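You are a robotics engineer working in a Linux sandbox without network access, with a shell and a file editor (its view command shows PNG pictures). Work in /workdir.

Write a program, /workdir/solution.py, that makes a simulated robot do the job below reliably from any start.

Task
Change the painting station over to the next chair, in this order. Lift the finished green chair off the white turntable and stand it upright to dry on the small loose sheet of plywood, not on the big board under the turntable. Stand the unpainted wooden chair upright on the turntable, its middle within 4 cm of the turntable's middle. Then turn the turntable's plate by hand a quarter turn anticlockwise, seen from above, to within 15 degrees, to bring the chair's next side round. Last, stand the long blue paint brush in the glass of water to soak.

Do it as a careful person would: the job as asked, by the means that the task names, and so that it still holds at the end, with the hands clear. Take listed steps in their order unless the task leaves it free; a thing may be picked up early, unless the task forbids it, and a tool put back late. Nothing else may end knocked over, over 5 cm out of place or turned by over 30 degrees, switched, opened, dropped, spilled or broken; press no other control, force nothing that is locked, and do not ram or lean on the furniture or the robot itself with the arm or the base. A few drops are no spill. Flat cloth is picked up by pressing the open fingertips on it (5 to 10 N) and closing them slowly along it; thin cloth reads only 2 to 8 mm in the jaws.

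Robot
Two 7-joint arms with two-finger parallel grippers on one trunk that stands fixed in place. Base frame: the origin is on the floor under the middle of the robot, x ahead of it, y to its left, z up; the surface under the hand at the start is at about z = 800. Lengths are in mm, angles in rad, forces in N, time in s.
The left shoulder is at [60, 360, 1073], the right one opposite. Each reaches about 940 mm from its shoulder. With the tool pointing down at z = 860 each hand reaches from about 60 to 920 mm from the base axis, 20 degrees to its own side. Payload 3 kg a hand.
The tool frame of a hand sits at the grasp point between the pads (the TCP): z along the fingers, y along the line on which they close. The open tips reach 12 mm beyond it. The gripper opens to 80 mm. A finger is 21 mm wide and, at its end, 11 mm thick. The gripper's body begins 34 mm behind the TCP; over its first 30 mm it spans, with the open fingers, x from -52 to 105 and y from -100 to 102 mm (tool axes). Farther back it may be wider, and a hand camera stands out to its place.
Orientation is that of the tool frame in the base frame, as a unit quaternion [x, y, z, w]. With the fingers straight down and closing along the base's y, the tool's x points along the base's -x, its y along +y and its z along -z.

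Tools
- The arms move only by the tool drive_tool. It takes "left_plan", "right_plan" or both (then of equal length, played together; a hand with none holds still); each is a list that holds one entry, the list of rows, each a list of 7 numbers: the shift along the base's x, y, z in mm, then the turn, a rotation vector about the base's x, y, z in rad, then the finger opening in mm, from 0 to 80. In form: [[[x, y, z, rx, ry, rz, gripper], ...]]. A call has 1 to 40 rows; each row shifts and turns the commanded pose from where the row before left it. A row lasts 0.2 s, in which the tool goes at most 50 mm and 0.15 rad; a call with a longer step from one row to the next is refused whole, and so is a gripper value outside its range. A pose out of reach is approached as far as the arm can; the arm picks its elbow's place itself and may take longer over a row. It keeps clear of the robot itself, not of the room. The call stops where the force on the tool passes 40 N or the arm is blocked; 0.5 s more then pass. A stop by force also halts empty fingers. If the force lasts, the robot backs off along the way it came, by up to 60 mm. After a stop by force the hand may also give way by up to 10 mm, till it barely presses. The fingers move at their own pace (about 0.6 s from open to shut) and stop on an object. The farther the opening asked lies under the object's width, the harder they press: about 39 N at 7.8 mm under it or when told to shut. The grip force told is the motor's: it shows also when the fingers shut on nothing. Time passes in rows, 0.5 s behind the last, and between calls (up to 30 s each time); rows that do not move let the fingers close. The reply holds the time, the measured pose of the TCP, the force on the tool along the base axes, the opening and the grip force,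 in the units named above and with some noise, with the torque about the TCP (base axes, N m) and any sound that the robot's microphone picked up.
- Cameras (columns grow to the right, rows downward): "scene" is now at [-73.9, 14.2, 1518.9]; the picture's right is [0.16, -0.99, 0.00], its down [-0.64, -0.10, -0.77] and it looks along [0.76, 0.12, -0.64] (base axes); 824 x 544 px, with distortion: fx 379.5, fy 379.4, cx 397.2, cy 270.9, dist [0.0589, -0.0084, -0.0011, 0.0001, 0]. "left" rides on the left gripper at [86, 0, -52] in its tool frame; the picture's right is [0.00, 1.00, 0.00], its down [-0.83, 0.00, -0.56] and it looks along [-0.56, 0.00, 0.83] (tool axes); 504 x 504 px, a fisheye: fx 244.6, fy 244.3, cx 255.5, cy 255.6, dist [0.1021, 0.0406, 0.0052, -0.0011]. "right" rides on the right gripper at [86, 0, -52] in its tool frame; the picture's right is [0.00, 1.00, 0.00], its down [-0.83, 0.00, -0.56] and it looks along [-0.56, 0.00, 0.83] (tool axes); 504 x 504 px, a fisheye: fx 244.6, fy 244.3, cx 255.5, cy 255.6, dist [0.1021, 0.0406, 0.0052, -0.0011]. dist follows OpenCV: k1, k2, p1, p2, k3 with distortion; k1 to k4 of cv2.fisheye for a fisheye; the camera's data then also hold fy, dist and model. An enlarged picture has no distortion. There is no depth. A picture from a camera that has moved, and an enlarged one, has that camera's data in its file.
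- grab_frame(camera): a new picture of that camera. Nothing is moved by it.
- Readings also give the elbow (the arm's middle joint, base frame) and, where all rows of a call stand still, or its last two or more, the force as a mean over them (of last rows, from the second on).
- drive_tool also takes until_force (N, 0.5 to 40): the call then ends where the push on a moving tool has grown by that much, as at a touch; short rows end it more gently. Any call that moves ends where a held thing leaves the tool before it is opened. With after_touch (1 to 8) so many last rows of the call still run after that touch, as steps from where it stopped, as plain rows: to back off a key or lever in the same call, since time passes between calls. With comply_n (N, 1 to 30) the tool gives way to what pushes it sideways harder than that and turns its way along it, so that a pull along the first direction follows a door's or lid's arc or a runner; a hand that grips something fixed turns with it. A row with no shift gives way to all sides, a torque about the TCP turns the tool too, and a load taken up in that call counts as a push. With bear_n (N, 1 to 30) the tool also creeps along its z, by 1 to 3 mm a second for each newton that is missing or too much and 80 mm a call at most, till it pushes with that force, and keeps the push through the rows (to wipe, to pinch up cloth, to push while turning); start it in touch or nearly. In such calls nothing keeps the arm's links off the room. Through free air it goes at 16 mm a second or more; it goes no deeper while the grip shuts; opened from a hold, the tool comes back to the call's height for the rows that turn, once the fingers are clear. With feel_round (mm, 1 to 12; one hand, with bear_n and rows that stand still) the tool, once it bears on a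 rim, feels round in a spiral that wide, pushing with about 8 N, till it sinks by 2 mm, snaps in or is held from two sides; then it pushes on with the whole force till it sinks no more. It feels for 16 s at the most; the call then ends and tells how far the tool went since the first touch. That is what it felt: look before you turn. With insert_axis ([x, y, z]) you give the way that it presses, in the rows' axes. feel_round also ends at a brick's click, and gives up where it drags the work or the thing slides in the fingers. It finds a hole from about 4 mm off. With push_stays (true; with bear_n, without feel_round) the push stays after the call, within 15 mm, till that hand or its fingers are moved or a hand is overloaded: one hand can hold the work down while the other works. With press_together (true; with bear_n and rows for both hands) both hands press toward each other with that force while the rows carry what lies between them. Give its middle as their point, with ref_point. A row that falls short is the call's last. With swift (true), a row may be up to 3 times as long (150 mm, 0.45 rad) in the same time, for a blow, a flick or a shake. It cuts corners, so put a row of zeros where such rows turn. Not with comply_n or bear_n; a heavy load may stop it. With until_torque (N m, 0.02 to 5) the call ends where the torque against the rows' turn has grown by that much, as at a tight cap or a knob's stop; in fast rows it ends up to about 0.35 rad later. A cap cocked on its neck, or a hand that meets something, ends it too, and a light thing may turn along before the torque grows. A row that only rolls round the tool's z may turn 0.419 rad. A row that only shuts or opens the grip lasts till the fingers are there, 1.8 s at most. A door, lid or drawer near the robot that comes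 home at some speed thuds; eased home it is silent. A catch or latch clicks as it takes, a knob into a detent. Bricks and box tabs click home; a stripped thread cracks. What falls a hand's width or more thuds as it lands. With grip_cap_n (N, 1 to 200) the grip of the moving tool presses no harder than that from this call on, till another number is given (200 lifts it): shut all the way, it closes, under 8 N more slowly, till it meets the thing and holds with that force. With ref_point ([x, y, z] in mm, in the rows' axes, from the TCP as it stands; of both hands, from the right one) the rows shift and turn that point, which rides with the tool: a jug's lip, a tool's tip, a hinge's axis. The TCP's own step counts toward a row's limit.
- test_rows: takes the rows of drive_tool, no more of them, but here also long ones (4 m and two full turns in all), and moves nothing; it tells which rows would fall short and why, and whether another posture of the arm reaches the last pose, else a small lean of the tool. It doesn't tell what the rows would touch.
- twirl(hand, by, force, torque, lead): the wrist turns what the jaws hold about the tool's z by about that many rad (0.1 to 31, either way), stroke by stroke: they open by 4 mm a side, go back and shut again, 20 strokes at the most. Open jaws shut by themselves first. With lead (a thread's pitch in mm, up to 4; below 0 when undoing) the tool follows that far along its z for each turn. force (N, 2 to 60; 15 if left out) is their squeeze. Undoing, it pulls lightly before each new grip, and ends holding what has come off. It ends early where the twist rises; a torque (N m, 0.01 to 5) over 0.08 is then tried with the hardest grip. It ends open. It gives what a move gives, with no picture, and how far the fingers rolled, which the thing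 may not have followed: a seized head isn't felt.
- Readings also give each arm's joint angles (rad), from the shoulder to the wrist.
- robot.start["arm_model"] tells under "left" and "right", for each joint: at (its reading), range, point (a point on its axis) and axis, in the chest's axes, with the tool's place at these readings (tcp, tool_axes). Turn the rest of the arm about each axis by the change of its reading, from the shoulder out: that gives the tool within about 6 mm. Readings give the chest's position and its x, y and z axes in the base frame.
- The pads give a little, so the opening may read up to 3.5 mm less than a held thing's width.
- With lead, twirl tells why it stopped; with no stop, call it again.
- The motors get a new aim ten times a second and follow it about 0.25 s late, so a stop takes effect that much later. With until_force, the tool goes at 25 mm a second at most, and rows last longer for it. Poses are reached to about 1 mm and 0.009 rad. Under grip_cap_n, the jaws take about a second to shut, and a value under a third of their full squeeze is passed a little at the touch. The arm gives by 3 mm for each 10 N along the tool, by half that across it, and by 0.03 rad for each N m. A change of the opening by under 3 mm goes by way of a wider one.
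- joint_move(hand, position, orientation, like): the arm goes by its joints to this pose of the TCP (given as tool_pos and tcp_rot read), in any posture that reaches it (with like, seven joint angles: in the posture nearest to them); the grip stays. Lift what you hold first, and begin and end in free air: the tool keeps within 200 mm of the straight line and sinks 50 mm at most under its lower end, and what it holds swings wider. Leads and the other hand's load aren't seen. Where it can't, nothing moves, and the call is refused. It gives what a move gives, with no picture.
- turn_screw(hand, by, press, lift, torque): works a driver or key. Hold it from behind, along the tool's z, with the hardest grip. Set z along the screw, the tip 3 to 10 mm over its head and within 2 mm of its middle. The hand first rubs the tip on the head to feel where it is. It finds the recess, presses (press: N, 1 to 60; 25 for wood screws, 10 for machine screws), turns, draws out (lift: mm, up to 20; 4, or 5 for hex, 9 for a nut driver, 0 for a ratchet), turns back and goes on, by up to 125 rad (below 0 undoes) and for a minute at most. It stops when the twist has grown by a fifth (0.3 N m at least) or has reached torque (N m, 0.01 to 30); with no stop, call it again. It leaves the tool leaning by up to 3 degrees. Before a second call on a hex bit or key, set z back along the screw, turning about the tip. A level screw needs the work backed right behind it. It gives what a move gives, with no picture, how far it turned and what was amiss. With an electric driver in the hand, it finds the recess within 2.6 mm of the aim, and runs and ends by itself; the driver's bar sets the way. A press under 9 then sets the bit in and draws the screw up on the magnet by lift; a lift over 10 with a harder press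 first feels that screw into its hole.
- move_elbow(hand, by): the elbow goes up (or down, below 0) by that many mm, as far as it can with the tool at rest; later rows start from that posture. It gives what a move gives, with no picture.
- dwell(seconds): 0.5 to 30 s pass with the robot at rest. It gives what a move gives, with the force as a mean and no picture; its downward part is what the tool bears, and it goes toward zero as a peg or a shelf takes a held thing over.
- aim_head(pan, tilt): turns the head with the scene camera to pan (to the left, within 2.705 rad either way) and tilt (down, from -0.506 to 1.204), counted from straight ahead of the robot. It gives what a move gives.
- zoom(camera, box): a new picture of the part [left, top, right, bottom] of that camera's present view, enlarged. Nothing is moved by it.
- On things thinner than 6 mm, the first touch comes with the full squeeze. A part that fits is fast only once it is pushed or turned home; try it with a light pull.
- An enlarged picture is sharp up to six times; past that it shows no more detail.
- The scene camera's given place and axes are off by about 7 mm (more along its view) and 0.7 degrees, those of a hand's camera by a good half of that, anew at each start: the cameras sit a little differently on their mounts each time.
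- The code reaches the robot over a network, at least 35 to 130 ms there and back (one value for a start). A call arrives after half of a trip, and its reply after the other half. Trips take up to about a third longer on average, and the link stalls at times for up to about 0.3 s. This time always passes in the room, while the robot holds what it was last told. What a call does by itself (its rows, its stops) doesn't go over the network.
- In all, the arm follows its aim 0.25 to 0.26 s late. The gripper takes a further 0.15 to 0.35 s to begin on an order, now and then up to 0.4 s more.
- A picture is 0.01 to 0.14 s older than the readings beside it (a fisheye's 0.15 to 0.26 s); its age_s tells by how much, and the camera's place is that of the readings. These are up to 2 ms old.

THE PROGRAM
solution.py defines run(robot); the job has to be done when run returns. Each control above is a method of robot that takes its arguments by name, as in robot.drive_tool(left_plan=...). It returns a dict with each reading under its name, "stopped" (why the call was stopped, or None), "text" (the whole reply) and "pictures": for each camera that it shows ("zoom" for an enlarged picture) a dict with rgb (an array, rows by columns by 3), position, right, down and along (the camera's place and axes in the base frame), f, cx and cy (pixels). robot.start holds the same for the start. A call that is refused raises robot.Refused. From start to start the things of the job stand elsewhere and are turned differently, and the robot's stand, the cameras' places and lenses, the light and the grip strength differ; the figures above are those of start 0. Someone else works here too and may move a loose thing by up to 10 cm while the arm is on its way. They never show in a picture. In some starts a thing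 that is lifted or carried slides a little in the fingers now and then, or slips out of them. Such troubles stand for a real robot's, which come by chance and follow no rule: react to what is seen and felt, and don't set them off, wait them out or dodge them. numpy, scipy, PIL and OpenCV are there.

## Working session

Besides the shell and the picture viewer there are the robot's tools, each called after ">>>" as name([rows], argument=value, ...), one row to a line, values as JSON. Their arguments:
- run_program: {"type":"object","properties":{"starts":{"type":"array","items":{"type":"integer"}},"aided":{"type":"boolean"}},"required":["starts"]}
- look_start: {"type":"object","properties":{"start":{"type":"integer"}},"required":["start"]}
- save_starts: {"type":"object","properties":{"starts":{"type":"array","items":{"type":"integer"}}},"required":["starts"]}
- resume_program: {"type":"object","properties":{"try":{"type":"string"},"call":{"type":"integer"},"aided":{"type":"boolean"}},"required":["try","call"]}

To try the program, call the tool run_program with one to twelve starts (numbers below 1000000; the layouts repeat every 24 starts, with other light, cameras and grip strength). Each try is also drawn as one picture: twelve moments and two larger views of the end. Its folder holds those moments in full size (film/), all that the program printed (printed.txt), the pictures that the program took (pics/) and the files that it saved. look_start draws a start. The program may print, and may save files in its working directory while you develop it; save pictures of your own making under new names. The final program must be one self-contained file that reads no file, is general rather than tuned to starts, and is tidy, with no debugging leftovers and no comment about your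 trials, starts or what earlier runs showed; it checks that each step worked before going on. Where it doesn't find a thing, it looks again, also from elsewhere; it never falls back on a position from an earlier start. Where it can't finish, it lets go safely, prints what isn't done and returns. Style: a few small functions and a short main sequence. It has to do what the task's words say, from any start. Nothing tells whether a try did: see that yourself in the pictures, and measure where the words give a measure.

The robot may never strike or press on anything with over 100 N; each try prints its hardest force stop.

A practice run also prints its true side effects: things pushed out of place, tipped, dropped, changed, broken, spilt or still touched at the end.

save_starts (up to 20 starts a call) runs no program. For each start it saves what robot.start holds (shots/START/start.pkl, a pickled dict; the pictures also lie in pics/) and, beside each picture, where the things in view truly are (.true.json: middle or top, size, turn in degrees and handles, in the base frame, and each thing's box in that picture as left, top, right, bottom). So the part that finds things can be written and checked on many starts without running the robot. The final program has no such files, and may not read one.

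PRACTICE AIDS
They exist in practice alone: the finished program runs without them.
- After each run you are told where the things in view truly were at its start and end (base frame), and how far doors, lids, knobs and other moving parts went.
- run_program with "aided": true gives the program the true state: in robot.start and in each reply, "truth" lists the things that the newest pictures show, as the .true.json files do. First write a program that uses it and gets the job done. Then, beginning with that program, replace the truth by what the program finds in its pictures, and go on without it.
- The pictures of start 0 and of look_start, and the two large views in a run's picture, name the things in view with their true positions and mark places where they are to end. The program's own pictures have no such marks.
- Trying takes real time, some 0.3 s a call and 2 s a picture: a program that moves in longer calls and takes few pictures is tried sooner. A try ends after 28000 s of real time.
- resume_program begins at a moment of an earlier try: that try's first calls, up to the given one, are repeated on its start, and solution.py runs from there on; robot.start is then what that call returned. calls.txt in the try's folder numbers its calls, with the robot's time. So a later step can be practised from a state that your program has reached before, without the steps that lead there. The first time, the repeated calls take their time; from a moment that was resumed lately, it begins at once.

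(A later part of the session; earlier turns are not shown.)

View /workdir/dev/m0.png

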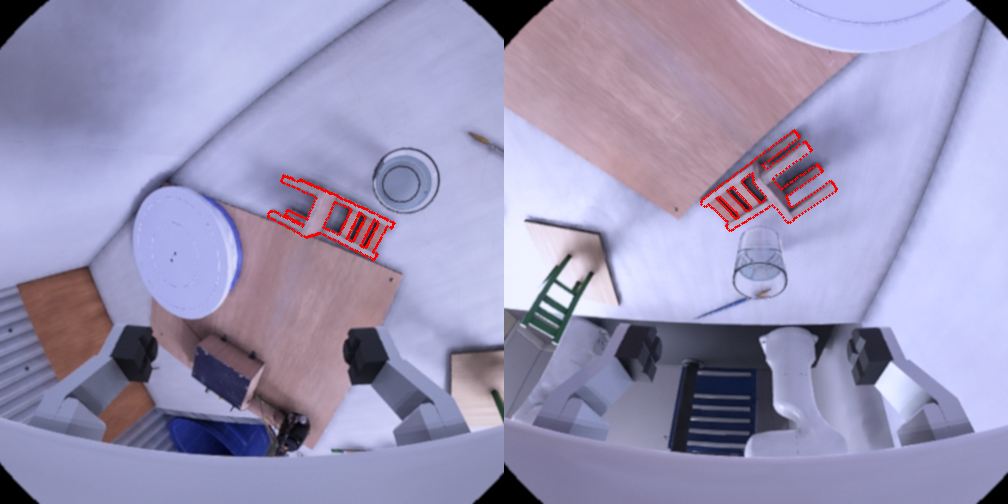

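```bash
cd /workdir; ls; wc -l src/*.py; cat src/a_geom.py src/b_arm.py src/c_things.py
```

```text
__pycache__
dev
pics
runs
shots
solution.py
src
src_v1
src_v2
start0
  106 src/a_geom.py
  142 src/b_arm.py
  195 src/c_things.py
  201 src/d_vision.py
   44 src/e_find.py
   93 src/f_station.py
  159 src/g_eyes.py
  264 src/h_hand.py
   78 src/m_main.py
 1282 total
"""Changes the painting station over to the next chair. Lengths in mm, poses as 4x4 matrices."""
import copy
import itertools
from collections import namedtuple
from contextlib import suppress

import cv2
import numpy as np
from scipy.spatial import ConvexHull
from scipy.spatial.distance import cdist
from scipy.spatial.transform import Rotation

X, Y, Z = np.eye(3)
CROSS = np.cross(np.eye(3), np.eye(3)[:, None]).reshape(3, 9)
TABLE_Z, SHEET_Z, BOARD_Z, PLATE_Z = 800.0, 809.0, 812.0, 880.0
PLATE_RADIUS, GLASS_RADIUS, GLASS_HEIGHT = 140.0, 39.0, 92.0
HIGH = PLATE_Z + 185  # above everything on the table


class Failed(Exception):
    """A step could not be done."""


# ---------------------------------------------------------------- geometry

def unit(v):
    return v / (np.linalg.norm(v, axis=-1, keepdims=True) + 1e-12)


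def pose(position=(0, 0, 0), turn=(0, 0, 0)):
    """Pose (or poses) from a position and a rotation vector."""
    position, turn = np.broadcast_arrays(np.array(position, float), np.array(turn, float))
    angle = np.linalg.norm(turn, axis=-1)[..., None, None] + 1e-12
    K = (turn @ CROSS).reshape(turn.shape + (3,)) / angle
    T = np.zeros(position.shape[:-1] + (4, 4))
    T[..., :3, :3], T[..., :3, 3], T[..., 3, 3] = np.eye(3) + np.sin(angle) * K + (1 - np.cos(angle)) * K @ K, position, 1
    return T


def spin(axis, degrees):
    return pose(turn=np.multiply.outer(np.radians(degrees), axis))


def frame(position, y, z):
    """Pose with the given z axis and, as nearly as may be, the given y axis."""
    x = unit(np.cross(y, z))
    return np.vstack([np.column_stack([x, np.cross(unit(z), x), unit(z), position]), [0, 0, 0, 1]])


def moved(T, points):
    return points @ np.swapaxes(T[..., :3, :3], -1, -2) + T[..., None, :3, 3]


def rotation_vector(R):
    sines = R.reshape(R.shape[:-2] + (9,)) @ CROSS.T / 2
    cosine = (np.trace(R, axis1=-2, axis2=-1) - 1) / 2
    if cosine.min() < -0.9999:
        return Rotation.from_matrix(R).as_rotvec()
    return unit(sines) * np.arctan2(np.linalg.norm(sines, axis=-1), cosine)[..., None]


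def turn_between(A, B):
    """Rotation vector, in base axes, that takes A's orientation to B's."""
    return rotation_vector(B[..., :3, :3] @ np.swapaxes(A[..., :3, :3], -1, -2))


def heading(T):
    """Degrees by which a pose is turned about the vertical."""
    return np.degrees(np.arctan2(T[1, 0], T[0, 0]))


def line(A, B, step=20.0, step_turn=0.08):
    """Evenly spaced poses from A (left out) to B; for rows of poses, equally many in each row."""
    A, B = np.broadcast_arrays(A, B)
    shift, turn = (B - A)[..., None, :3, 3], turn_between(A, B)[..., None, :]
    count = int(max(np.linalg.norm(shift, axis=-1).max() / step, np.linalg.norm(turn, axis=-1).max() / step_turn)) + 1
    share = np.arange(1, count + 1)[:, None] / count
    return pose(A[..., None, :3, 3] + share * shift, share * turn) @ pose(turn=turn_between(np.eye(4), A)[..., None, :])


def hoisted(T, points, level):
    """The poses raised, where need be, till none of their points is under the level."""
    return pose(np.maximum(0, level - moved(T, points)[..., 2].min(-1))[..., None] * Z) @ T


def cheapest(costs, surcharge, rivals=5):
    """Index and sum of the least cost plus surcharge(index), among the first few that have a finite one."""
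    totals = {}
    for i in np.argsort(costs):
        if len(totals) >= rivals or costs[i] >= min(totals.values(), default=np.inf):
            break
        total = costs[i] + surcharge(i)
        if np.isfinite(total):
            totals[i] = total
    return min(totals.items(), key=lambda item: item[1], default=(None, np.inf))


def grid(*axes):
    return np.stack(np.meshgrid(*axes, indexing='ij'), -1).reshape(-1, len(axes))


def box_skin(low, high, step):
    """Points on the surface of a box."""
    points = grid(*[np.linspace(a, b, int(abs(b - a) / step) + 2) for a, b in zip(low, high)])
    return points[(np.isclose(points, low) | np.isclose(points, high)).any(1)]


# ---------------------------------------------------------------- the arm

PALM = np.vstack([box_skin((-34, -102, -100), (34, 102, -34), 17), box_skin((-52, -25, -100), (-34, 25, -34), 25),
                  box_skin((50, -22, -85), (105, 22, -34), 18)])


def fingers(opening):
    """Points on both fingers, in the tool frame."""
    one = np.vstack([box_skin((-10.5, 0, -8), (10.5, 11, 12), 11), box_skin((-10.5, 4, -34), (10.5, 24, -20), 14)])
    one = one + Y * opening / 2
    return np.vstack([one, one * (1, -1, 1)])


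HAND = np.vstack([PALM, fingers(80)])


class Arm:
    """Kinematics of one arm and its moves; the robot's last reply is kept in `state`."""

    def __init__(self, robot, side):
        model = robot.start['arm_model'][side]
        chest = np.array(robot.start['chest position'])
        self.robot, self.side, self.state, self.opening = robot, side, robot.start, 80.0
        self.home, self.axes = np.array(model['at']), unit(np.array(model['axis']))
        self.points = model['point'] + chest
        self.low, self.high = np.array(model['range']).T + [[0.06], [-0.06]]
        self.low[3] = 0.52
        self.tool_home = frame(model['tcp'] + chest, *np.array(model['tool_axes'])[1:])
        self.shoulder, self.wall = self.points[0], None

    def read(self, name):
        return np.array(self.state[f'{self.side}_{name}'])

    @property
    def tool(self):
        return pose(self.read('tool_pos'), Rotation.from_quat(self.read('tcp_rot')).as_rotvec())

    @property
    def joints(self):
        return self.read('joint angles')

    def forward(self, q):
        """Tool poses, joint places and joint axes for rows of joint angles."""
        links = pose(self.points, (q - self.home)[..., None] * self.axes) @ pose(-self.points)
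        for j in range(1, 7):
            links[:, j] = links[:, j - 1] @ links[:, j]
        return links[:, 6] @ self.tool_home, moved(links, self.points[:, None])[:, :, 0], (links[..., :3, :3] @ self.axes[..., None])[..., 0]

    def solve(self, targets, q, rounds=6, relax=0.0):
        """Joint angles near q that reach the targets, and which do; relax draws them off the limits and the wall."""
        for _ in range(rounds):
            tool, places, axes = self.forward(q)
            error = np.hstack([(targets[:, :3, 3] - tool[:, :3, 3]) / 300, turn_between(tool, targets)])
            J = np.concatenate([np.cross(axes, tool[:, None, :3, 3] - places) / 300, axes], 2).transpose(0, 2, 1)
            wish = relax * (np.clip(q, self.low + 0.5, self.high - 0.5) - q - q * (0, 0, 0.4, 0, 0.1, 0, 0))
            if relax and self.wall is not None:
                crowded = np.clip(1.8 - (places[:, 3:4] - self.wall[:3, 3]) @ self.wall[:3, 1] / 100, 0, 1)
                wish[:, :3] += relax * crowded * (np.cross(axes[:, :3], places[:, 3:4] - places[:, :3]) @ self.wall[:3, 1]) / 200
            damping = (1e-4 + 0.05 * (error ** 2).sum(1))[:, None, None] * np.eye(6)
            step = wish + (J.mT @ np.linalg.solve(J @ J.mT + damping, error[..., None] - J @ wish[..., None]))[..., 0]
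            q = np.clip(q + step / np.maximum(1, np.abs(step).max(1, keepdims=True) / 0.5), self.low, self.high)
        return q, np.linalg.norm(error, axis=1) < 0.006

    def strain(self, q):
        """How awkward the postures are."""
        tight = np.maximum(0, 1 - np.minimum(q - self.low, self.high - q) / 0.4)
        return (tight ** 2).sum(-1) + 0.15 * q[..., 2] ** 2 + 0.08 * q[..., 4] ** 2

    def postures(self, targets):
        """For each target the easiest posture, and its strain (inf where out of reach)."""
        seeds = np.tile(self.home, (3 * len(targets), 1))
        seeds[:, 6] = np.tile(self.low[6] + np.array([0.15, 0.5, 0.85]) * (self.high[6] - self.low[6]), len(targets))
        goals = np.repeat(targets, 3, 0)
        q, reached = self.solve(goals, self.solve(goals, seeds, 24, 0.4)[0])
        strain = np.where(reached, self.strain(q), np.inf).reshape(-1, 3)
        return q.reshape(-1, 3, 7)[np.arange(len(targets)), strain.argmin(1)], strain.min(1)

    def follow(self, q, stops):
        """Joint angles along straight moves from postures q through rows of stops, and each way's effort (or inf)."""
        paths = np.concatenate([line(a, b, 35, 0.14) for a, b in zip(stops, stops[1:])], 1)
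        tracks = np.tile(np.broadcast_to(q, (len(paths), 7))[:, None], (1, paths.shape[1] + 1, 1))
        able = np.ones(len(paths), bool)
        for k in range(paths.shape[1]):
            if able.any():
                tracks[able, k + 1], reached = self.solve(paths[able, k], tracks[able, k], 4)
                able[able] = reached
        steps = np.linalg.norm(np.diff(tracks, axis=1), axis=2)
        return tracks, np.where(able & (steps.max(1) < 0.7), self.strain(tracks).max(1) + 0.15 * steps.sum(1), np.inf)

    def balls(self, q):
        """Centres and radii of balls that cover the arm from the upper arm to the flange."""
        tool, places, axes = self.forward(q)
        elbow, wrist, last, along = places[:, 3], places[:, 5], places[:, 6], tool[:, :3, 2]
        centres = [places[:, 2], elbow + 30 * axes[:, 3], elbow - 30 * axes[:, 3], wrist + 35 * axes[:, 5],
                   wrist - 35 * axes[:, 5]] + [elbow + s * (wrist - elbow) for s in (0.25, 0.5, 0.75)]
        centres += [tool[:, :3, 3] - back * along for back in (130, 170, 210, 240)]
        return np.stack(centres, 1), np.array([65, 65, 65, 58, 58, 78, 78, 78, 52, 52, 52, 50])

    def call(self, name, **arguments):
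        try:
            self.state = getattr(self.robot, name)(**arguments)
        except self.robot.Refused as refusal:
            raise Failed(f'a move was refused: {refusal}') from None
        return self.state['stopped']

    def drive(self, path, **options):
        """Leads the tool through the poses; returns why it was stopped, or None."""
        for first in range(0, len(path), 40):
            poses = np.concatenate([[self.tool], path[first:first + 40]])
            rows = np.c_[np.diff(poses[:, :3, 3], axis=0), turn_between(poses[:-1], poses[1:]),
                         np.full(len(poses) - 1, self.opening)]
            if self.call('drive_tool', **{f'{self.side}_plan': [rows.tolist()]}, **options):
                return self.state['stopped']
        return None

    def go(self, target, step=20.0, **options):
        return self.drive(line(self.tool, target, step), **options)

    def reach(self, target, step=20.0, **options):
        """Like go, but the tool has to get there."""
        if self.go(target, step, **options):
            raise Failed(f"the hand was stopped: {self.state['stopped']}")
        if np.linalg.norm(moved(self.tool, HAND) - moved(target, HAND), axis=1).max() > 8:
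            raise Failed('the arm fell short of a pose')

    def grip(self, opening, **options):
        """Moves the fingers and returns the opening that they reach."""
        self.opening = float(opening)
        self.call('drive_tool', **{f'{self.side}_plan': [[[0.0] * 6 + [self.opening]] * 6]}, **options)
        return float(self.read('width'))

    def swing(self, goal):
        """Goes to a posture along the straight way of the joints."""
        start = self.joints
        hops = int(np.abs(goal - start).max() / 0.9) + 1
        for q in np.linspace(start, goal, hops + 1)[1:]:
            tool = self.forward(q[None])[0][0]
            if self.call('joint_move', hand=self.side, position=tool[:3, 3].tolist(), like=q.tolist(),
                         orientation=Rotation.from_matrix(tool[:3, :3]).as_quat().tolist()):
                raise Failed(f"the arm was stopped on its way: {self.state['stopped']}")


# ---------------------------------------------------------------- shapes of the things

# The tool's pose on a thing, the opening to come with, the width that the jaws should read, and a cost.
Grasp = namedtuple('Grasp', 'tool opening width cost')


def box(low, high):
    return grid(*zip(low, high))


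def ring(radius, z, count=36):
    angles = np.arange(count) * 2 * np.pi / count
    return np.c_[radius * np.cos(angles), radius * np.sin(angles), np.full(count, z)]


def slab(x0, x1, *levels):
    """Corners of a part from x0 to x1 wide, given by levels (z, least y, greatest y)."""
    return np.array([(x, y, z) for x in (x0, x1) for z, *ys in levels for y in ys], float)


def creases(corners, step):
    """Points along the sharp edges of a convex part, each with the edge's direction."""
    hull, points = ConvexHull(corners), []
    for i, j in zip(np.repeat(range(len(hull.simplices)), 3), hull.neighbors.ravel()):
        if i < j and hull.equations[i, :3] @ hull.equations[j, :3] < 0.8:
            a, b = corners[np.intersect1d(hull.simplices[i], hull.simplices[j])]
            count = int(np.linalg.norm(b - a) / step) + 1
            points += [(a + (b - a) * (k + 0.5) / count, unit(b - a)) for k in range(count)]
    return np.array(points)


class Thing:
    """A shape of convex parts, with its pose once it has been seen.

    probes: (points, the cue that they should show, weight); heart: (point, cue) that is sure to show;
    steps: mm and degrees between the poses that a search tries; rests: the ways in which it may lie;
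    sure: the score from which a sighting is believed; outlined: whether its outline is fitted too.
    """

    def __init__(self, name, parts, probes=(), heart=None, steps=(4, 360), sure=0.5, outlined=True,
                 grasps=(), rests=(), bars=()):
        self.name, self.probes, self.heart, self.steps, self.sure = name, probes, heart, steps, sure
        self.outlined, self.grasps, self.rests, self.bars, self.pose = outlined, list(grasps), rests, np.array(bars), None
        self.missed_at = None
        self.corners = np.vstack(parts)
        self.edges = np.vstack([creases(part, np.ptp(self.corners, axis=0).sum() / 70) for part in parts])
        self.faces = [np.unique(ConvexHull(part).equations.round(4), axis=0) for part in parts]

    def shift(self, A, B):
        """How far the thing's corners lie apart between two poses; a round thing's turn doesn't count."""
        points = self.corners if self.steps[1] < 360 else np.zeros((1, 3))
        return np.linalg.norm(moved(A, points) - moved(B, points), axis=-1).max(-1)

    def distance(self, points):
        """How far the points lie outside the thing."""
        local = self.pose[:3, :3].T @ (points.reshape(-1, 3) - self.pose[:3, 3]).T
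        gaps = np.maximum(self.corners.min(0)[:, None] - local, local - self.corners.max(0)[:, None]).max(0)
        near = gaps < 110
        gaps[near] = np.min([(faces[:, :3] @ local[:, near] + faces[:, 3:]).max(0) for faces in self.faces], axis=0)
        return gaps.reshape(points.shape[:-1])

    def covers(self, eye, points):
        """Which rays from the eye through the points meet the thing; all in its own frame."""
        met = np.zeros(len(points), bool)
        for faces in self.faces:
            slope = (points - eye) @ faces[:, :3].T
            reach = -(faces[:, :3] @ eye + faces[:, 3]) / np.where(slope == 0, 1e-9, slope)
            met |= np.where(slope < 0, reach, 0).max(1) < np.where(slope >= 0, reach, np.inf).min(1)
        return met


def mirrored(parts, axis=X):
    return parts + [part * (1 - 2 * axis) for part in parts]


def back_y(z):
    """Middle of a chair's leaning back at a height."""
    return -25.7 - 0.158 * (z - 70)


def make_chair(name, cue):
    """A chair that faces along its y, with its origin on the floor."""
    parts = [box((-34, -28, 60.5), (34, 43, 69.5))]
    parts += mirrored([box((24, 31.5, 0), (33.5, 41.5, 60.5)), slab(24, 33.3, (0, -29, -20), (69.5, -31.2, -20.2)),
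                       slab(24, 33, (69.5, -31.2, -20.2), (167, -45.2, -37))])
    rails = (105.5, 130.5, 153)
    parts += [slab(-24, 24, *[(h, back_y(h) - 2, back_y(h) + 2) for h in (z - 7, z + 7)]) for z in rails]
    legs = grid((-28.5, 28.5), (-25, 36.5), (12, 30, 48))
    back = np.vstack([grid((-28.5, 28.5), [0], (85, 105, 125, 145, 162)), grid((-12, 12), [0], rails)])
    back += np.outer(back_y(back[:, 2]), Y)
    air = np.array([(x, back_y(z), z) for x, z in [(0, 85), (-10, 85), (10, 85), (0, 180), (-20, 184), (20, 184)]])
    air = np.vstack([air, grid((-54, 54), [-34], (110, 150)), grid((-20, 20), (-8, -62), (135, 160))])
    probes = [(legs, cue, 0.3), (back, cue, 0.5), (grid((-22, 0, 22), (-10, 30), [68]), cue, 0.2), (air, cue, -0.5)]
    rests = [spin(Y, 90), spin(Y, -90), spin(X, 96), spin(X, -129), spin(X, -90)]
    rests += [spin(axis, tilt) for tilt in (18, 36, 54, 72) for axis in (X, -X, Y, -Y)]
    bars = [[(28.5, back_y(z), z) for z in zs] for zs in ((72, 120), (120, 167))] + [[(34, -28, 65), (34, 43, 65)]]
    bars = mirrored([np.array(bar) for bar in bars + [[(28.5, y, 0), (28.5, y, 58)] for y in (-25, 36.5)]])
    bars += [[(-24, y, z), (24, y, z)] for y, z in [(43, 65), (-28, 65)] + [(back_y(z), z) for z in rails]]
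    return Thing(name, parts, probes, (np.array([0, 8, 67]), cue.replace('wood', 'warm')), (6, 10), 0.66,
                 grasps=chair_grasps(), rests=rests, bars=bars)


def chair_grasps():
    """Grasps on one post, across both posts, across the seat and on its edge; the steeper ones suit a fallen chair."""
    up, front, grasps = unit(Z - 0.158 * Y), unit(Y + 0.158 * Z), []
    for lean, side in itertools.product(range(0, 136, 15), (-1, 1)):
        c, s = np.cos(np.radians(lean)), side * np.sin(np.radians(lean))
        for z, cost in [(145 - 18 * s * s, 0.0), (153, 0.9) if lean < 70 else (100, 0.3)]:
            grasps.append((frame((side * 28, back_y(z), z), front, -c * up - s * X), 44, 8, cost))
            grasps.append((frame((0, back_y(z), z) - 2 * s * front, X, -c * up - s * front), 80, 67, cost + 0.5))
        if lean >= 30:
            grasps.append((frame((0, 29 if side > 0 else -20, 63), X, -c * Z - s * Y), 80, 67, 1.0))
        if lean >= 45:
            grasps.append((frame((side * 27, 5, 65), Z, -c * Y - s * X), 36, 9, 1.0))
    return [Grasp(tool @ spin(Z, roll), *rest) for tool, *rest in grasps for roll in (0, 180)]


def make_brush():
    """A brush along its x, bristles at the positive end."""
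    def rod(*stations):
        return np.vstack([ring(radius, x, 6)[:, [2, 0, 1]] for x, radius in stations])

    def on_axis(*xs):
        return grid(xs, [0], [0])

    handle = np.linspace(-106, 51, 14)
    probes = [(on_axis(*handle), 'blue', 0.6), (grid(handle[::2], (-13, 13), [0]), 'blue', -0.5),
              (on_axis(-114, -120, -132, 59, 65, 75), 'blue', -0.3), (on_axis(92, 98, 104), 'warm', 0.4),
              (grid((90, 102), (-13, 13), [0]), 'warm', -0.12), (on_axis(62, 72, 82), 'warm', -0.12)]
    grasps = [Grasp(pose((x, 0, -3)) @ spin(Y, pitch) @ frame((-10.5 * np.sign(pitch), 0, 12), Y * flip, -Z), 34, 6, cost + abs(pitch) / 30)
              for x, cost in ((-37, 0.0), (-52, 0.9), (-20, 0.2), (5, 0.4), (35, 0.6), (60, 0.9), (80, 1.3))
              for pitch in (0, -15, 15, -30, 30) for flip in (1, -1)]
    return Thing('brush', [rod((-111, 1.3), (-66, 2.4), (28, 4.1), (94, 2.8), (112.5, 0.8))], probes,
                 (np.zeros(3), 'blue'), (3, 3), 0.7, False, grasps)


def make_sheet():
    def border(margin):
        a, b = 112.5 + margin, 82 + margin
        return np.vstack([grid(np.linspace(-100, 100, 6), (-b, b), [9]), grid((-a, a), np.linspace(-70, 70, 5), [9])])

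    probes = [(border(-9), 'warm', 0.7), (grid((-60, 0, 60), (-35, 35), [9]), 'warm', 0.3), (border(14), 'warm', -1.3)]
    return Thing('plywood sheet', [box((-112.5, -82, 0), (112.5, 82, 9))], probes, (9 * Z, 'warm'), (10, 6), 0.62)


def make_glass():
    probes = [(ring(GLASS_RADIUS - 0.7, GLASS_HEIGHT - 1), 'thin line', 0.9), (ring(48, GLASS_HEIGHT, 18), 'thin line', -0.4),
              (ring(29, GLASS_HEIGHT, 12), 'thin line', -0.2), (ring(24, 66, 10), 'water', 0.5), (ring(62, 66, 14), 'water', -0.5)]
    return Thing('glass', [np.vstack([ring(36, 0, 12), ring(GLASS_RADIUS + 2, GLASS_HEIGHT, 12)])], probes,
                 steps=(3, 360), sure=0.63, outlined=False)


def make_turntable():
    probes = [(ring(120, 16), 'blue', 0.8), (ring(70, 80, 12), 'blue', -1.5), (ring(PLATE_RADIUS - 12, 80, 24), 'pale', 0.4),
              (ring(PLATE_RADIUS + 12, 80, 24), 'warm', 0.4), (ring(PLATE_RADIUS, 74), 'edge', 0.6),
              (ring(PLATE_RADIUS - 25, 80, 24), 'edge', -0.4)]
    return Thing('turntable', [np.vstack([ring(PLATE_RADIUS, 78), ring(PLATE_RADIUS, 64)])], probes, steps=(5, 360), sure=0.68)


def make_wall():
    """The wall on the right, which runs along its x; its y points into the room."""
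    along = np.linspace(150, 800, 40)
    return Thing('wall', [box((-2000, -500, -900), (3000, 0, 2000))],
                 [(grid(along, [0], [0]), 'crease', 1.0), (grid(along, [45], [0]), 'crease', -0.3)])


def make_fittings():
    """The big board, and the control box, teach arm, pots and model table; from the turntable, in the wall's axes."""
    def block(x, y, turn, length, width, height):
        return moved(pose((x, y, 0)) @ spin(Z, turn), box((-length / 2, -width / 2, 0), (length / 2, width / 2, height)))

    others = [block(62, 298, -46, 150, 140, 78), block(-42, 457, 0, 110, 110, 150), block(-274, 636, 0, 215, 55, 52),
              block(-313, 866, 0, 135, 135, 101), block(-150, 900, 0, 500, 400, 45)]
    return Thing('board', [block(-11, 181, -46, 540, 482, BOARD_Z - TABLE_Z)]), Thing('other things', others)


def make_pads():
    """The black pads of the open fingers, in the tool frame."""
    inside = grid((-5, 5), (-45, 45), (0, 6))
    outside = np.vstack([grid([0], (-34, 34, -56, 56), [4]), grid([12], (-46, 46), [14]), grid([-12], (-44, 44), [-6])])
    return Thing('finger pads', mirrored([box((-9, 40.3, -4.1), (9, 49, 10))], Y),
                 [(inside, 'black', 1), (outside, 'black', -0.7)])


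def make_hand(opening):
    """What the hand hides from its own camera."""
    finger = [box((-12, -2, -10), (12, 14, 14)), slab(-13, 13, (-36, 0, 34), (-8, -2, 17))]
    return Thing('hand', mirrored([part + Y * opening / 2 for part in finger], Y) + [box((-60, -140, -110), (36, 140, -35))])



# The brush's poses when it leans on the rim of the glass, in the glass's frame.
SOAKING = np.concatenate([spin(Z, np.arange(0, 360, 4)) @ pose((foot, 0, 9)) @ spin(Y, slope) @ pose(-112.5 * X)
                          for foot, slope in ((33, 50), (31, 53), (26, 56), (18, 60), (8, 65))])
```

```bash
cd /workdir; cat src/h_hand.py src/m_main.py
```

```text
# ---------------------------------------------------------------- carrying

# Ways to set a thing down: its poses on a base, the poses from which the base is looked at before, and their costs.
Goals = namedtuple('Goals', 'base poses lookouts costs')
# Which of a thing's grasps to use, the posture from which to come down to it, and where to take the thing.
Plan = namedtuple('Plan', 'index hover goals cost')
BACK = pose(-70 * Z)


def plan_carry(room, q, thing, grasp, goals):
    """The way from posture q with the thing in hand: (tool poses from the lift to the goal, which goal, cost)."""
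    arm, start = room.arm, room.arm.forward(q[None])[0][0]
    corners = moved(np.linalg.inv(grasp.tool), thing.corners)
    ends = goals.base.pose @ goals.poses @ grasp.tool
    hands = moved(ends, PALM)
    which = np.flatnonzero(np.isfinite(goals.costs) & (goals.base.distance(hands).min(1) > 6) & (hands[..., 2].min(1) > TABLE_Z + 15))
    if len(which):
        postures, strain = arm.postures(ends[which])
        which = which[np.isfinite(strain) & (room.clearances(postures, grasp.opening, thing, ignored=thing).min(1) > -30)]
    ends = ends[which]
    load = moved(start, corners)
    floor = PLATE_Z if room.turntable.distance(load).min() < 25 else TABLE_Z
    neighbour = min(room.turntable, room.glass, key=lambda other: other.distance(load).min())
    away = unit((load.mean(0) - neighbour.pose[:3, 3]) * (1, 1, 0))
    for extra, aside in ((0, 0), (70, 0), (0, 80), (70, 140), (150, 0)) if len(which) else ():
        lookouts = pose(extra * Z) @ goals.base.pose @ goals.lookouts[which] @ grasp.tool
        level = max(moved(lookouts, corners)[..., 2].min(), floor + 30 + extra)
        lift = pose(aside * away) @ hoisted(start, corners, level)
        overs = pose((lookouts - ends)[:, 2:3, 3] * Z) @ ends
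        there, effort = arm.follow(q, [start, np.broadcast_to(lift, ends.shape), lookouts, overs])
        down, effort_down = arm.follow(there[:, -1], [overs, ends, ends @ BACK, hoisted(ends @ BACK, HAND, HIGH + 5)])

        def surcharge(i):
            cost = tightness(room.load_clearances(there[i], thing, grasp.tool), True)
            if np.isfinite(cost):
                cost += tightness(room.clearances(np.vstack([there[i], down[i]]), grasp.opening, thing, ignored=thing), True)
            return cost

        i, cost = cheapest(goals.costs[which] + (extra + aside) / 150 + effort + effort_down / 2, surcharge)
        if i is not None:
            return [lift, lookouts[i], overs[i], ends[i]], which[i], cost
    return None, None, np.inf


def plan_pick(room, thing, goals):
    """The best grasp with which the thing can be brought to one of the goals; its cost is inf if there is none."""
    arm = room.arm
    tools = thing.pose @ np.array([grasp.tool for grasp in thing.grasps])
    which = np.flatnonzero(moved(tools, PALM)[..., 2].min(1) > TABLE_Z + 15)
    tools = tools[which]
    q, costs = arm.postures(tools)
    tracks, effort = arm.follow(q, [tools, tools @ BACK, hoisted(tools @ BACK, HAND, HIGH + 5)])
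    costs += effort + [thing.grasps[k].cost for k in which] + 1.5 * np.maximum(0, -tools[:, 2, 0])

    def surcharge(i):
        grasp = thing.grasps[which[i]]
        near = tightness(room.clearances(tracks[i], grasp.opening, thing))
        return near + 0.5 * plan_carry(room, q[i], thing, grasp, goals)[2] if np.isfinite(near) else near

    i, cost = cheapest(costs, surcharge, 4)
    return Plan(None, None, goals, cost) if i is None else Plan(which[i], tracks[i, -1], goals, cost)


def free_places(room, thing, rest=np.eye(4)):
    """Goals on the bare table, to put a thing down in that way and take it anew."""
    ahead, aside, turns = grid((-520, -420, -320), (-40, 60, 160, 260, 360), np.arange(0, 360, 45)).T
    corners = moved(rest, thing.corners)
    rest = pose(-np.r_[corners[:, :2].mean(0), corners[:, 2].min()]) @ rest
    poses = pose(np.c_[ahead, aside, 0 * ahead]) @ spin(Z, turns) @ rest
    points = moved(room.board.pose @ poses, thing.edges[::3, 0])
    free = np.min([other.distance(points).min(1) for other in room.obstacles(thing)], axis=0)
    level = np.min([flat.distance(points * (1, 1, 0) + TABLE_Z * Z).min(1) for flat in (room.sheet, room.board)], axis=0) > 5
    handy = -poses[:, 0, 0] if thing is room.brush else -poses[:, 0, 1] - poses[:, 0, 2]
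    elsewhere = thing.shift(room.board.pose @ poses, thing.pose) > 60
    costs = np.where(level & elsewhere & (free > 40), 1 - handy / 2 + 2 * np.maximum(0, 1 - free / 160), np.inf)
    return Goals(room.board, poses, pose(60 * Z) @ poses, costs)


def onward_costs(room, thing, places, goals):
    """What it would cost to take the thing on to the goals, for a few of the likeliest places; else inf."""
    here, costs = thing.pose, np.full(len(places.costs), np.inf)
    for i in np.argsort(places.costs)[:min(24, np.isfinite(places.costs).sum())]:
        thing.pose = places.base.pose @ places.poses[i]
        if np.isfinite(costs).sum() < 6:
            costs[i] = plan_pick(room, thing, goals).cost
    thing.pose = here
    return costs


def plan_move(room, thing, goals):
    """A plan that takes the thing to a goal or, where that is awkward, first to a free place."""
    plans = [plan_pick(room, thing, goals)]
    for rest in [np.eye(4), *thing.rests[:4 * int(thing.pose[2, 2] < 0.9)]] if plans[0].cost > 5 else []:
        places = free_places(room, thing, rest)
        plans.append(plan_pick(room, thing, places))
        if plans[-1].index is not None:
            costs = onward_costs(room, thing, places, goals)
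            plan = plan_pick(room, thing, places._replace(costs=np.where(costs < plans[0].cost - 2.5, costs, np.inf)))
            if plan.index is not None:
                return plan
    for plan in plans:
        if plan.index is not None:
            return plan
    raise Failed(f'there is no way to take the {thing.name}')


def touch_down(arm, target, before, beyond, step=0.6):
    """Lowers the tool; tells whether it met something between so far before and beyond the target."""
    if arm.go(pose(before * Z) @ target, step=4, until_force=3):
        return False
    return bool(arm.go(pose(-beyond * Z) @ target, step=step, until_force=2.2))


def approach(room, eyes, thing, grasp, hover):
    """Brings the hand to just before the grasp, making sure twice that the thing is still there."""
    planned = thing.pose
    found_again = thing.missed_at is not None and thing.shift(thing.missed_at, planned) < 15
    room.travel(hover)
    for close in (False, True):
        if close:
            room.arm.opening = grasp.opening
            room.arm.reach(thing.pose @ grasp.tool @ BACK)
        view = eyes.look()
        eyes.notice(view, thing)
        if close or view.share(thing, planned) > 0.8:
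            if not (eyes.track(view, thing) or found_again) or thing.shift(thing.pose, planned) > 25:
                thing.missed_at = planned
                raise Failed(f'the {thing.name} is not where it was')


def pick(room, eyes, thing, plan):
    """Takes the thing as planned; returns the grasp as it came out."""
    arm, grasp = room.arm, thing.grasps[plan.index]
    thing.grasps[plan.index] = grasp._replace(cost=grasp.cost + 0.4)
    approach(room, eyes, thing, grasp, plan.hover)
    target = thing.pose @ grasp.tool
    try:
        if thing is not room.brush:
            arm.reach(target, step=4, until_force=3)
        elif touch_down(arm, target, 8, 3.5) or arm.state['stopped']:
            arm.go(pose(0.8 * Z) @ arm.tool)
        width = arm.grip(0)
        if width < 2.5 or abs(width - grasp.width) > 4.5:
            raise Failed(f'the jaws closed to {width:.0f} mm, not on the {thing.name}')
    except Failed:
        release(room, grasp)
        raise
    return grasp._replace(tool=np.linalg.solve(thing.pose, arm.tool))


def holding(arm, grasp):
    return arm.opening == 0 and arm.read('width') > max(2.5, grasp.width - 10)


def check_hold(room, eyes, thing, grasp):
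    """Looks at the held thing; returns the picture and the grasp as it is now."""
    view = eyes.look()
    if not holding(room.arm, grasp):
        raise Failed(f'the {thing.name} has slipped out')
    if thing.outlined:
        grasp = grasp._replace(tool=eyes.hold_of(view, thing, grasp.tool))
    return view, grasp


def carry(room, eyes, thing, grasp, goals):
    """Takes the held thing near a goal and looks at both; returns the grasp as seen, and the goal's pose."""
    arm, seen = room.arm, goals.base is room.board
    for count in range(4):
        higher = pose(70 * Z * (count == 1 and not seen))
        stops, goal, _ = plan_carry(room, arm.joints, thing, grasp, goals._replace(lookouts=higher @ goals.lookouts))
        if stops is None:
            continue
        arm.reach(stops[0], step=10)
        arm.reach(stops[1], step=25)
        view, grasp = check_hold(room, eyes, thing, grasp)
        thing.pose = arm.tool @ np.linalg.inv(grasp.tool)
        eyes.notice(view, thing, goals.base)
        seen = goals.base is room.board or eyes.track(view, goals.base) or seen
        place = goals.base.pose @ goals.poses[goal]
        if (seen or count) and np.linalg.norm(moved(place @ grasp.tool, HAND) - moved(stops[3], HAND), axis=1).max() < 30:
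            return grasp, place
    raise Failed(f'there is no way to set the {thing.name} down')


def put(room, eyes, thing, grasp, goals):
    """Sets the held thing down at one of the goals, and lets go of it once it rests there."""
    arm, doubt = room.arm, 16 if thing.outlined else 28
    try:
        for _ in range(3 if thing.outlined else 1):
            grasp, place = carry(room, eyes, thing, grasp, goals)
            end = place @ grasp.tool
            arm.reach(pose((arm.tool - end)[2, 3] * Z) @ end)
            rests = touch_down(arm, end, doubt, doubt, step=1.2)
            grasp = check_hold(room, eyes, thing, grasp)[1]
            if rests and thing.shift(arm.tool @ np.linalg.inv(grasp.tool), place) < doubt + 6:
                break
        else:
            raise Failed(f'the {thing.name} did not come to rest where it should')
    finally:
        thing.pose = arm.tool @ np.linalg.inv(grasp.tool)
    release(room, grasp)
    thing.pose = place


def release(room, grasp):
    room.arm.grip(grasp.opening)
    room.arm.go(room.arm.tool @ BACK, step=10)
    room.rise()


def put_aside(room, eyes, thing, grasp):
    """Gets rid of a held thing gently: on a free place, or else straight below."""
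    try:
        put(room, eyes, thing, grasp, free_places(room, thing))
    except Failed:
        if holding(room.arm, grasp):
            room.arm.go(pose(-300 * Z) @ room.arm.tool, step=3, until_force=2.5)
            release(room, grasp)


def bring(room, eyes, thing, goals, arrived):
    """Moves the thing to one of the goals, trying again till it is seen to have arrived."""
    for _ in range(10):
        grasp = None
        try:
            plan = plan_move(room, thing, goals)
            grasp = pick(room, eyes, thing, plan)
            put(room, eyes, thing, grasp, plan.goals)
        except Failed as trouble:
            print(f'Trying again: {trouble}')
            if grasp and holding(room.arm, grasp):
                put_aside(room, eyes, thing, grasp)
        eyes.locate(thing)
        if arrived():
            return
    raise Failed(f'the {thing.name} could not be put in its place')


def drag_plate(room, degrees):
    """Turns the plate by about that much with the shut fingertips near its rim."""
    arm, centre = room.arm, room.turntable.pose[:3, 3] * (1, 1, 0) + PLATE_Z * Z
    outward = np.degrees(np.arctan2(*(centre - arm.shoulder)[1::-1]))
    middles, tilts, yaws, shares = grid(outward + np.arange(110, 251, 10), (35, 50, 65), (-30, -15, 0, 15, 30), (0, 0.4)).T
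    arcs = []
    for turn in np.linspace(-degrees / 2, degrees / 2, int(abs(degrees) / 3) + 2):
        tips = (pose(centre) @ spin(Z, middles + turn) @ pose((PLATE_RADIUS - 18, 0, 15.5)))[:, :3, 3]
        arcs.append(pose(tips) @ spin(Z, outward + yaws + shares * turn) @ spin(Y, 180 - tilts) @ spin(Z, 180))
    first, last = [hoisted(pose(30 * Z) @ end @ pose(-20 * Z), HAND, HIGH + 5) for end in (arcs[0], arcs[-1])]
    q, strain = arm.postures(first)
    tracks, effort = arm.follow(q, [first, pose(30 * Z) @ arcs[0], *arcs[::4], arcs[-1], pose(30 * Z) @ arcs[-1], last])
    i = cheapest(strain + effort + np.abs(tilts - 50) / 60, lambda i: tightness(room.clearances(tracks[i], 0, room.turntable)))[0]
    if i is None:
        raise Failed("the plate's rim is out of reach")
    room.travel(q[i])
    arm.grip(0)
    arm.reach(pose(30 * Z) @ arcs[0][i])
    if touch_down(arm, arcs[0][i], 9, 6):
        height = pose((arm.tool - arcs[0][i])[2, 3] * Z)
        arm.drive(np.array([height @ tools[i] for tools in arcs[:1] * 3 + arcs + arcs[-1:]]), bear_n=4, insert_axis=[0, 0, -1])
        room.wooden.pose = pose(centre, np.radians(degrees) * Z) @ pose(-centre) @ room.wooden.pose
    arm.go(pose(30 * Z) @ arm.tool, step=6)
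    arm.go(hoisted(arm.tool @ pose(-20 * Z), HAND, HIGH + 5))


# ---------------------------------------------------------------- the job

def standing(chair, level):
    return chair.pose[2, 2] > 0.98 and abs(chair.pose[2, 3] - level) < 12


def move_green_chair(room, eyes):
    along, turns = grid((0, -30, 30), np.arange(0, 360, 15)).T
    poses = pose(np.outer(along, X) + (SHEET_Z - TABLE_Z) * Z) @ spin(Z, turns) @ pose(-6 * Y)

    def arrived():
        feet = moved(np.linalg.inv(room.sheet.pose) @ room.green.pose, grid((-34, 34), (-29, 42), [0]))
        return standing(room.green, SHEET_Z) and (np.abs(feet[:, :2]) < (104, 74)).all()

    bring(room, eyes, room.green, Goals(room.sheet, poses, pose(60 * Z) @ poses, np.abs(along) / 40), arrived)


def off_centre(room):
    return np.linalg.norm((room.wooden.pose - room.turntable.pose)[:2, 3])


def move_wooden_chair(room, eyes):
    nearer, turns = grid((0, 10, 20), np.arange(0, 360, 15)).T
    towards = unit((room.arm.shoulder - room.turntable.pose[:3, 3]) * (1, 1, 0))
    poses = pose(np.outer(nearer, towards) + (PLATE_Z - TABLE_Z) * Z) @ spin(Z, turns)
    bring(room, eyes, room.wooden, Goals(room.turntable, poses, pose(30 * Z) @ poses, nearer / 15),
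          lambda: standing(room.wooden, PLATE_Z) and off_centre(room) < 30)


def turn_plate(room, eyes):
    """Turns the plate a quarter turn; the chair on it shows how far it has gone."""
    wanted = heading(room.wooden.pose) + 90
    for _ in range(5):
        missing = (wanted - heading(room.wooden.pose) + 180) % 360 - 180
        if abs(missing) < 6:
            return
        try:
            drag_plate(room, np.clip(missing, -95, 95))
        except Failed as trouble:
            print(f'Trying again: {trouble}')
        eyes.locate(room.wooden)
        if not standing(room.wooden, PLATE_Z) or off_centre(room) > 36:
            raise Failed('the wooden chair has left the middle of the plate')
    raise Failed('the plate did not turn as far as it should')


def soak_brush(room, eyes):
    turns, slopes, sides = grid(np.arange(0, 360, 20), (72, 62), (-110, 110)).T
    tips = np.outer(32 / np.tan(np.radians(slopes)), X) + 8 * Z
    poses = spin(Z, turns) @ pose(tips) @ spin(Y, slopes) @ pose(-112.5 * X)
    lookouts = pose(115 * Z) @ poses @ pose(np.outer(sides, Y) + 70 * Z)

    def arrived():
        tip = moved(np.linalg.inv(room.glass.pose) @ room.brush.pose, 112.5 * X[None])[0]
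        return room.brush.pose[2, 0] < -0.6 and np.hypot(*tip[:2]) < GLASS_RADIUS + 10

    bring(room, eyes, room.brush, Goals(room.glass, poses, lookouts, (72 - slopes) / 30), arrived)


def run(robot):
    room = Room(robot)
    eyes = Eyes(room)
    steps = [(move_green_chair, 'stand the green chair on the plywood sheet'),
             (move_wooden_chair, 'stand the wooden chair on the turntable'),
             (turn_plate, 'turn the plate a quarter turn'),
             (soak_brush, 'stand the brush in the glass')]
    try:
        eyes.get_bearings()
        room.park_idle_arm()
        eyes.survey()
        while steps:
            steps[0][0](room, eyes)
            print(f'Done: {steps.pop(0)[1]}')
    except Failed as trouble:
        print(f'Gave up: {trouble}. Not done: ' + '; '.join(text for _, text in steps))
        room.rise()
```

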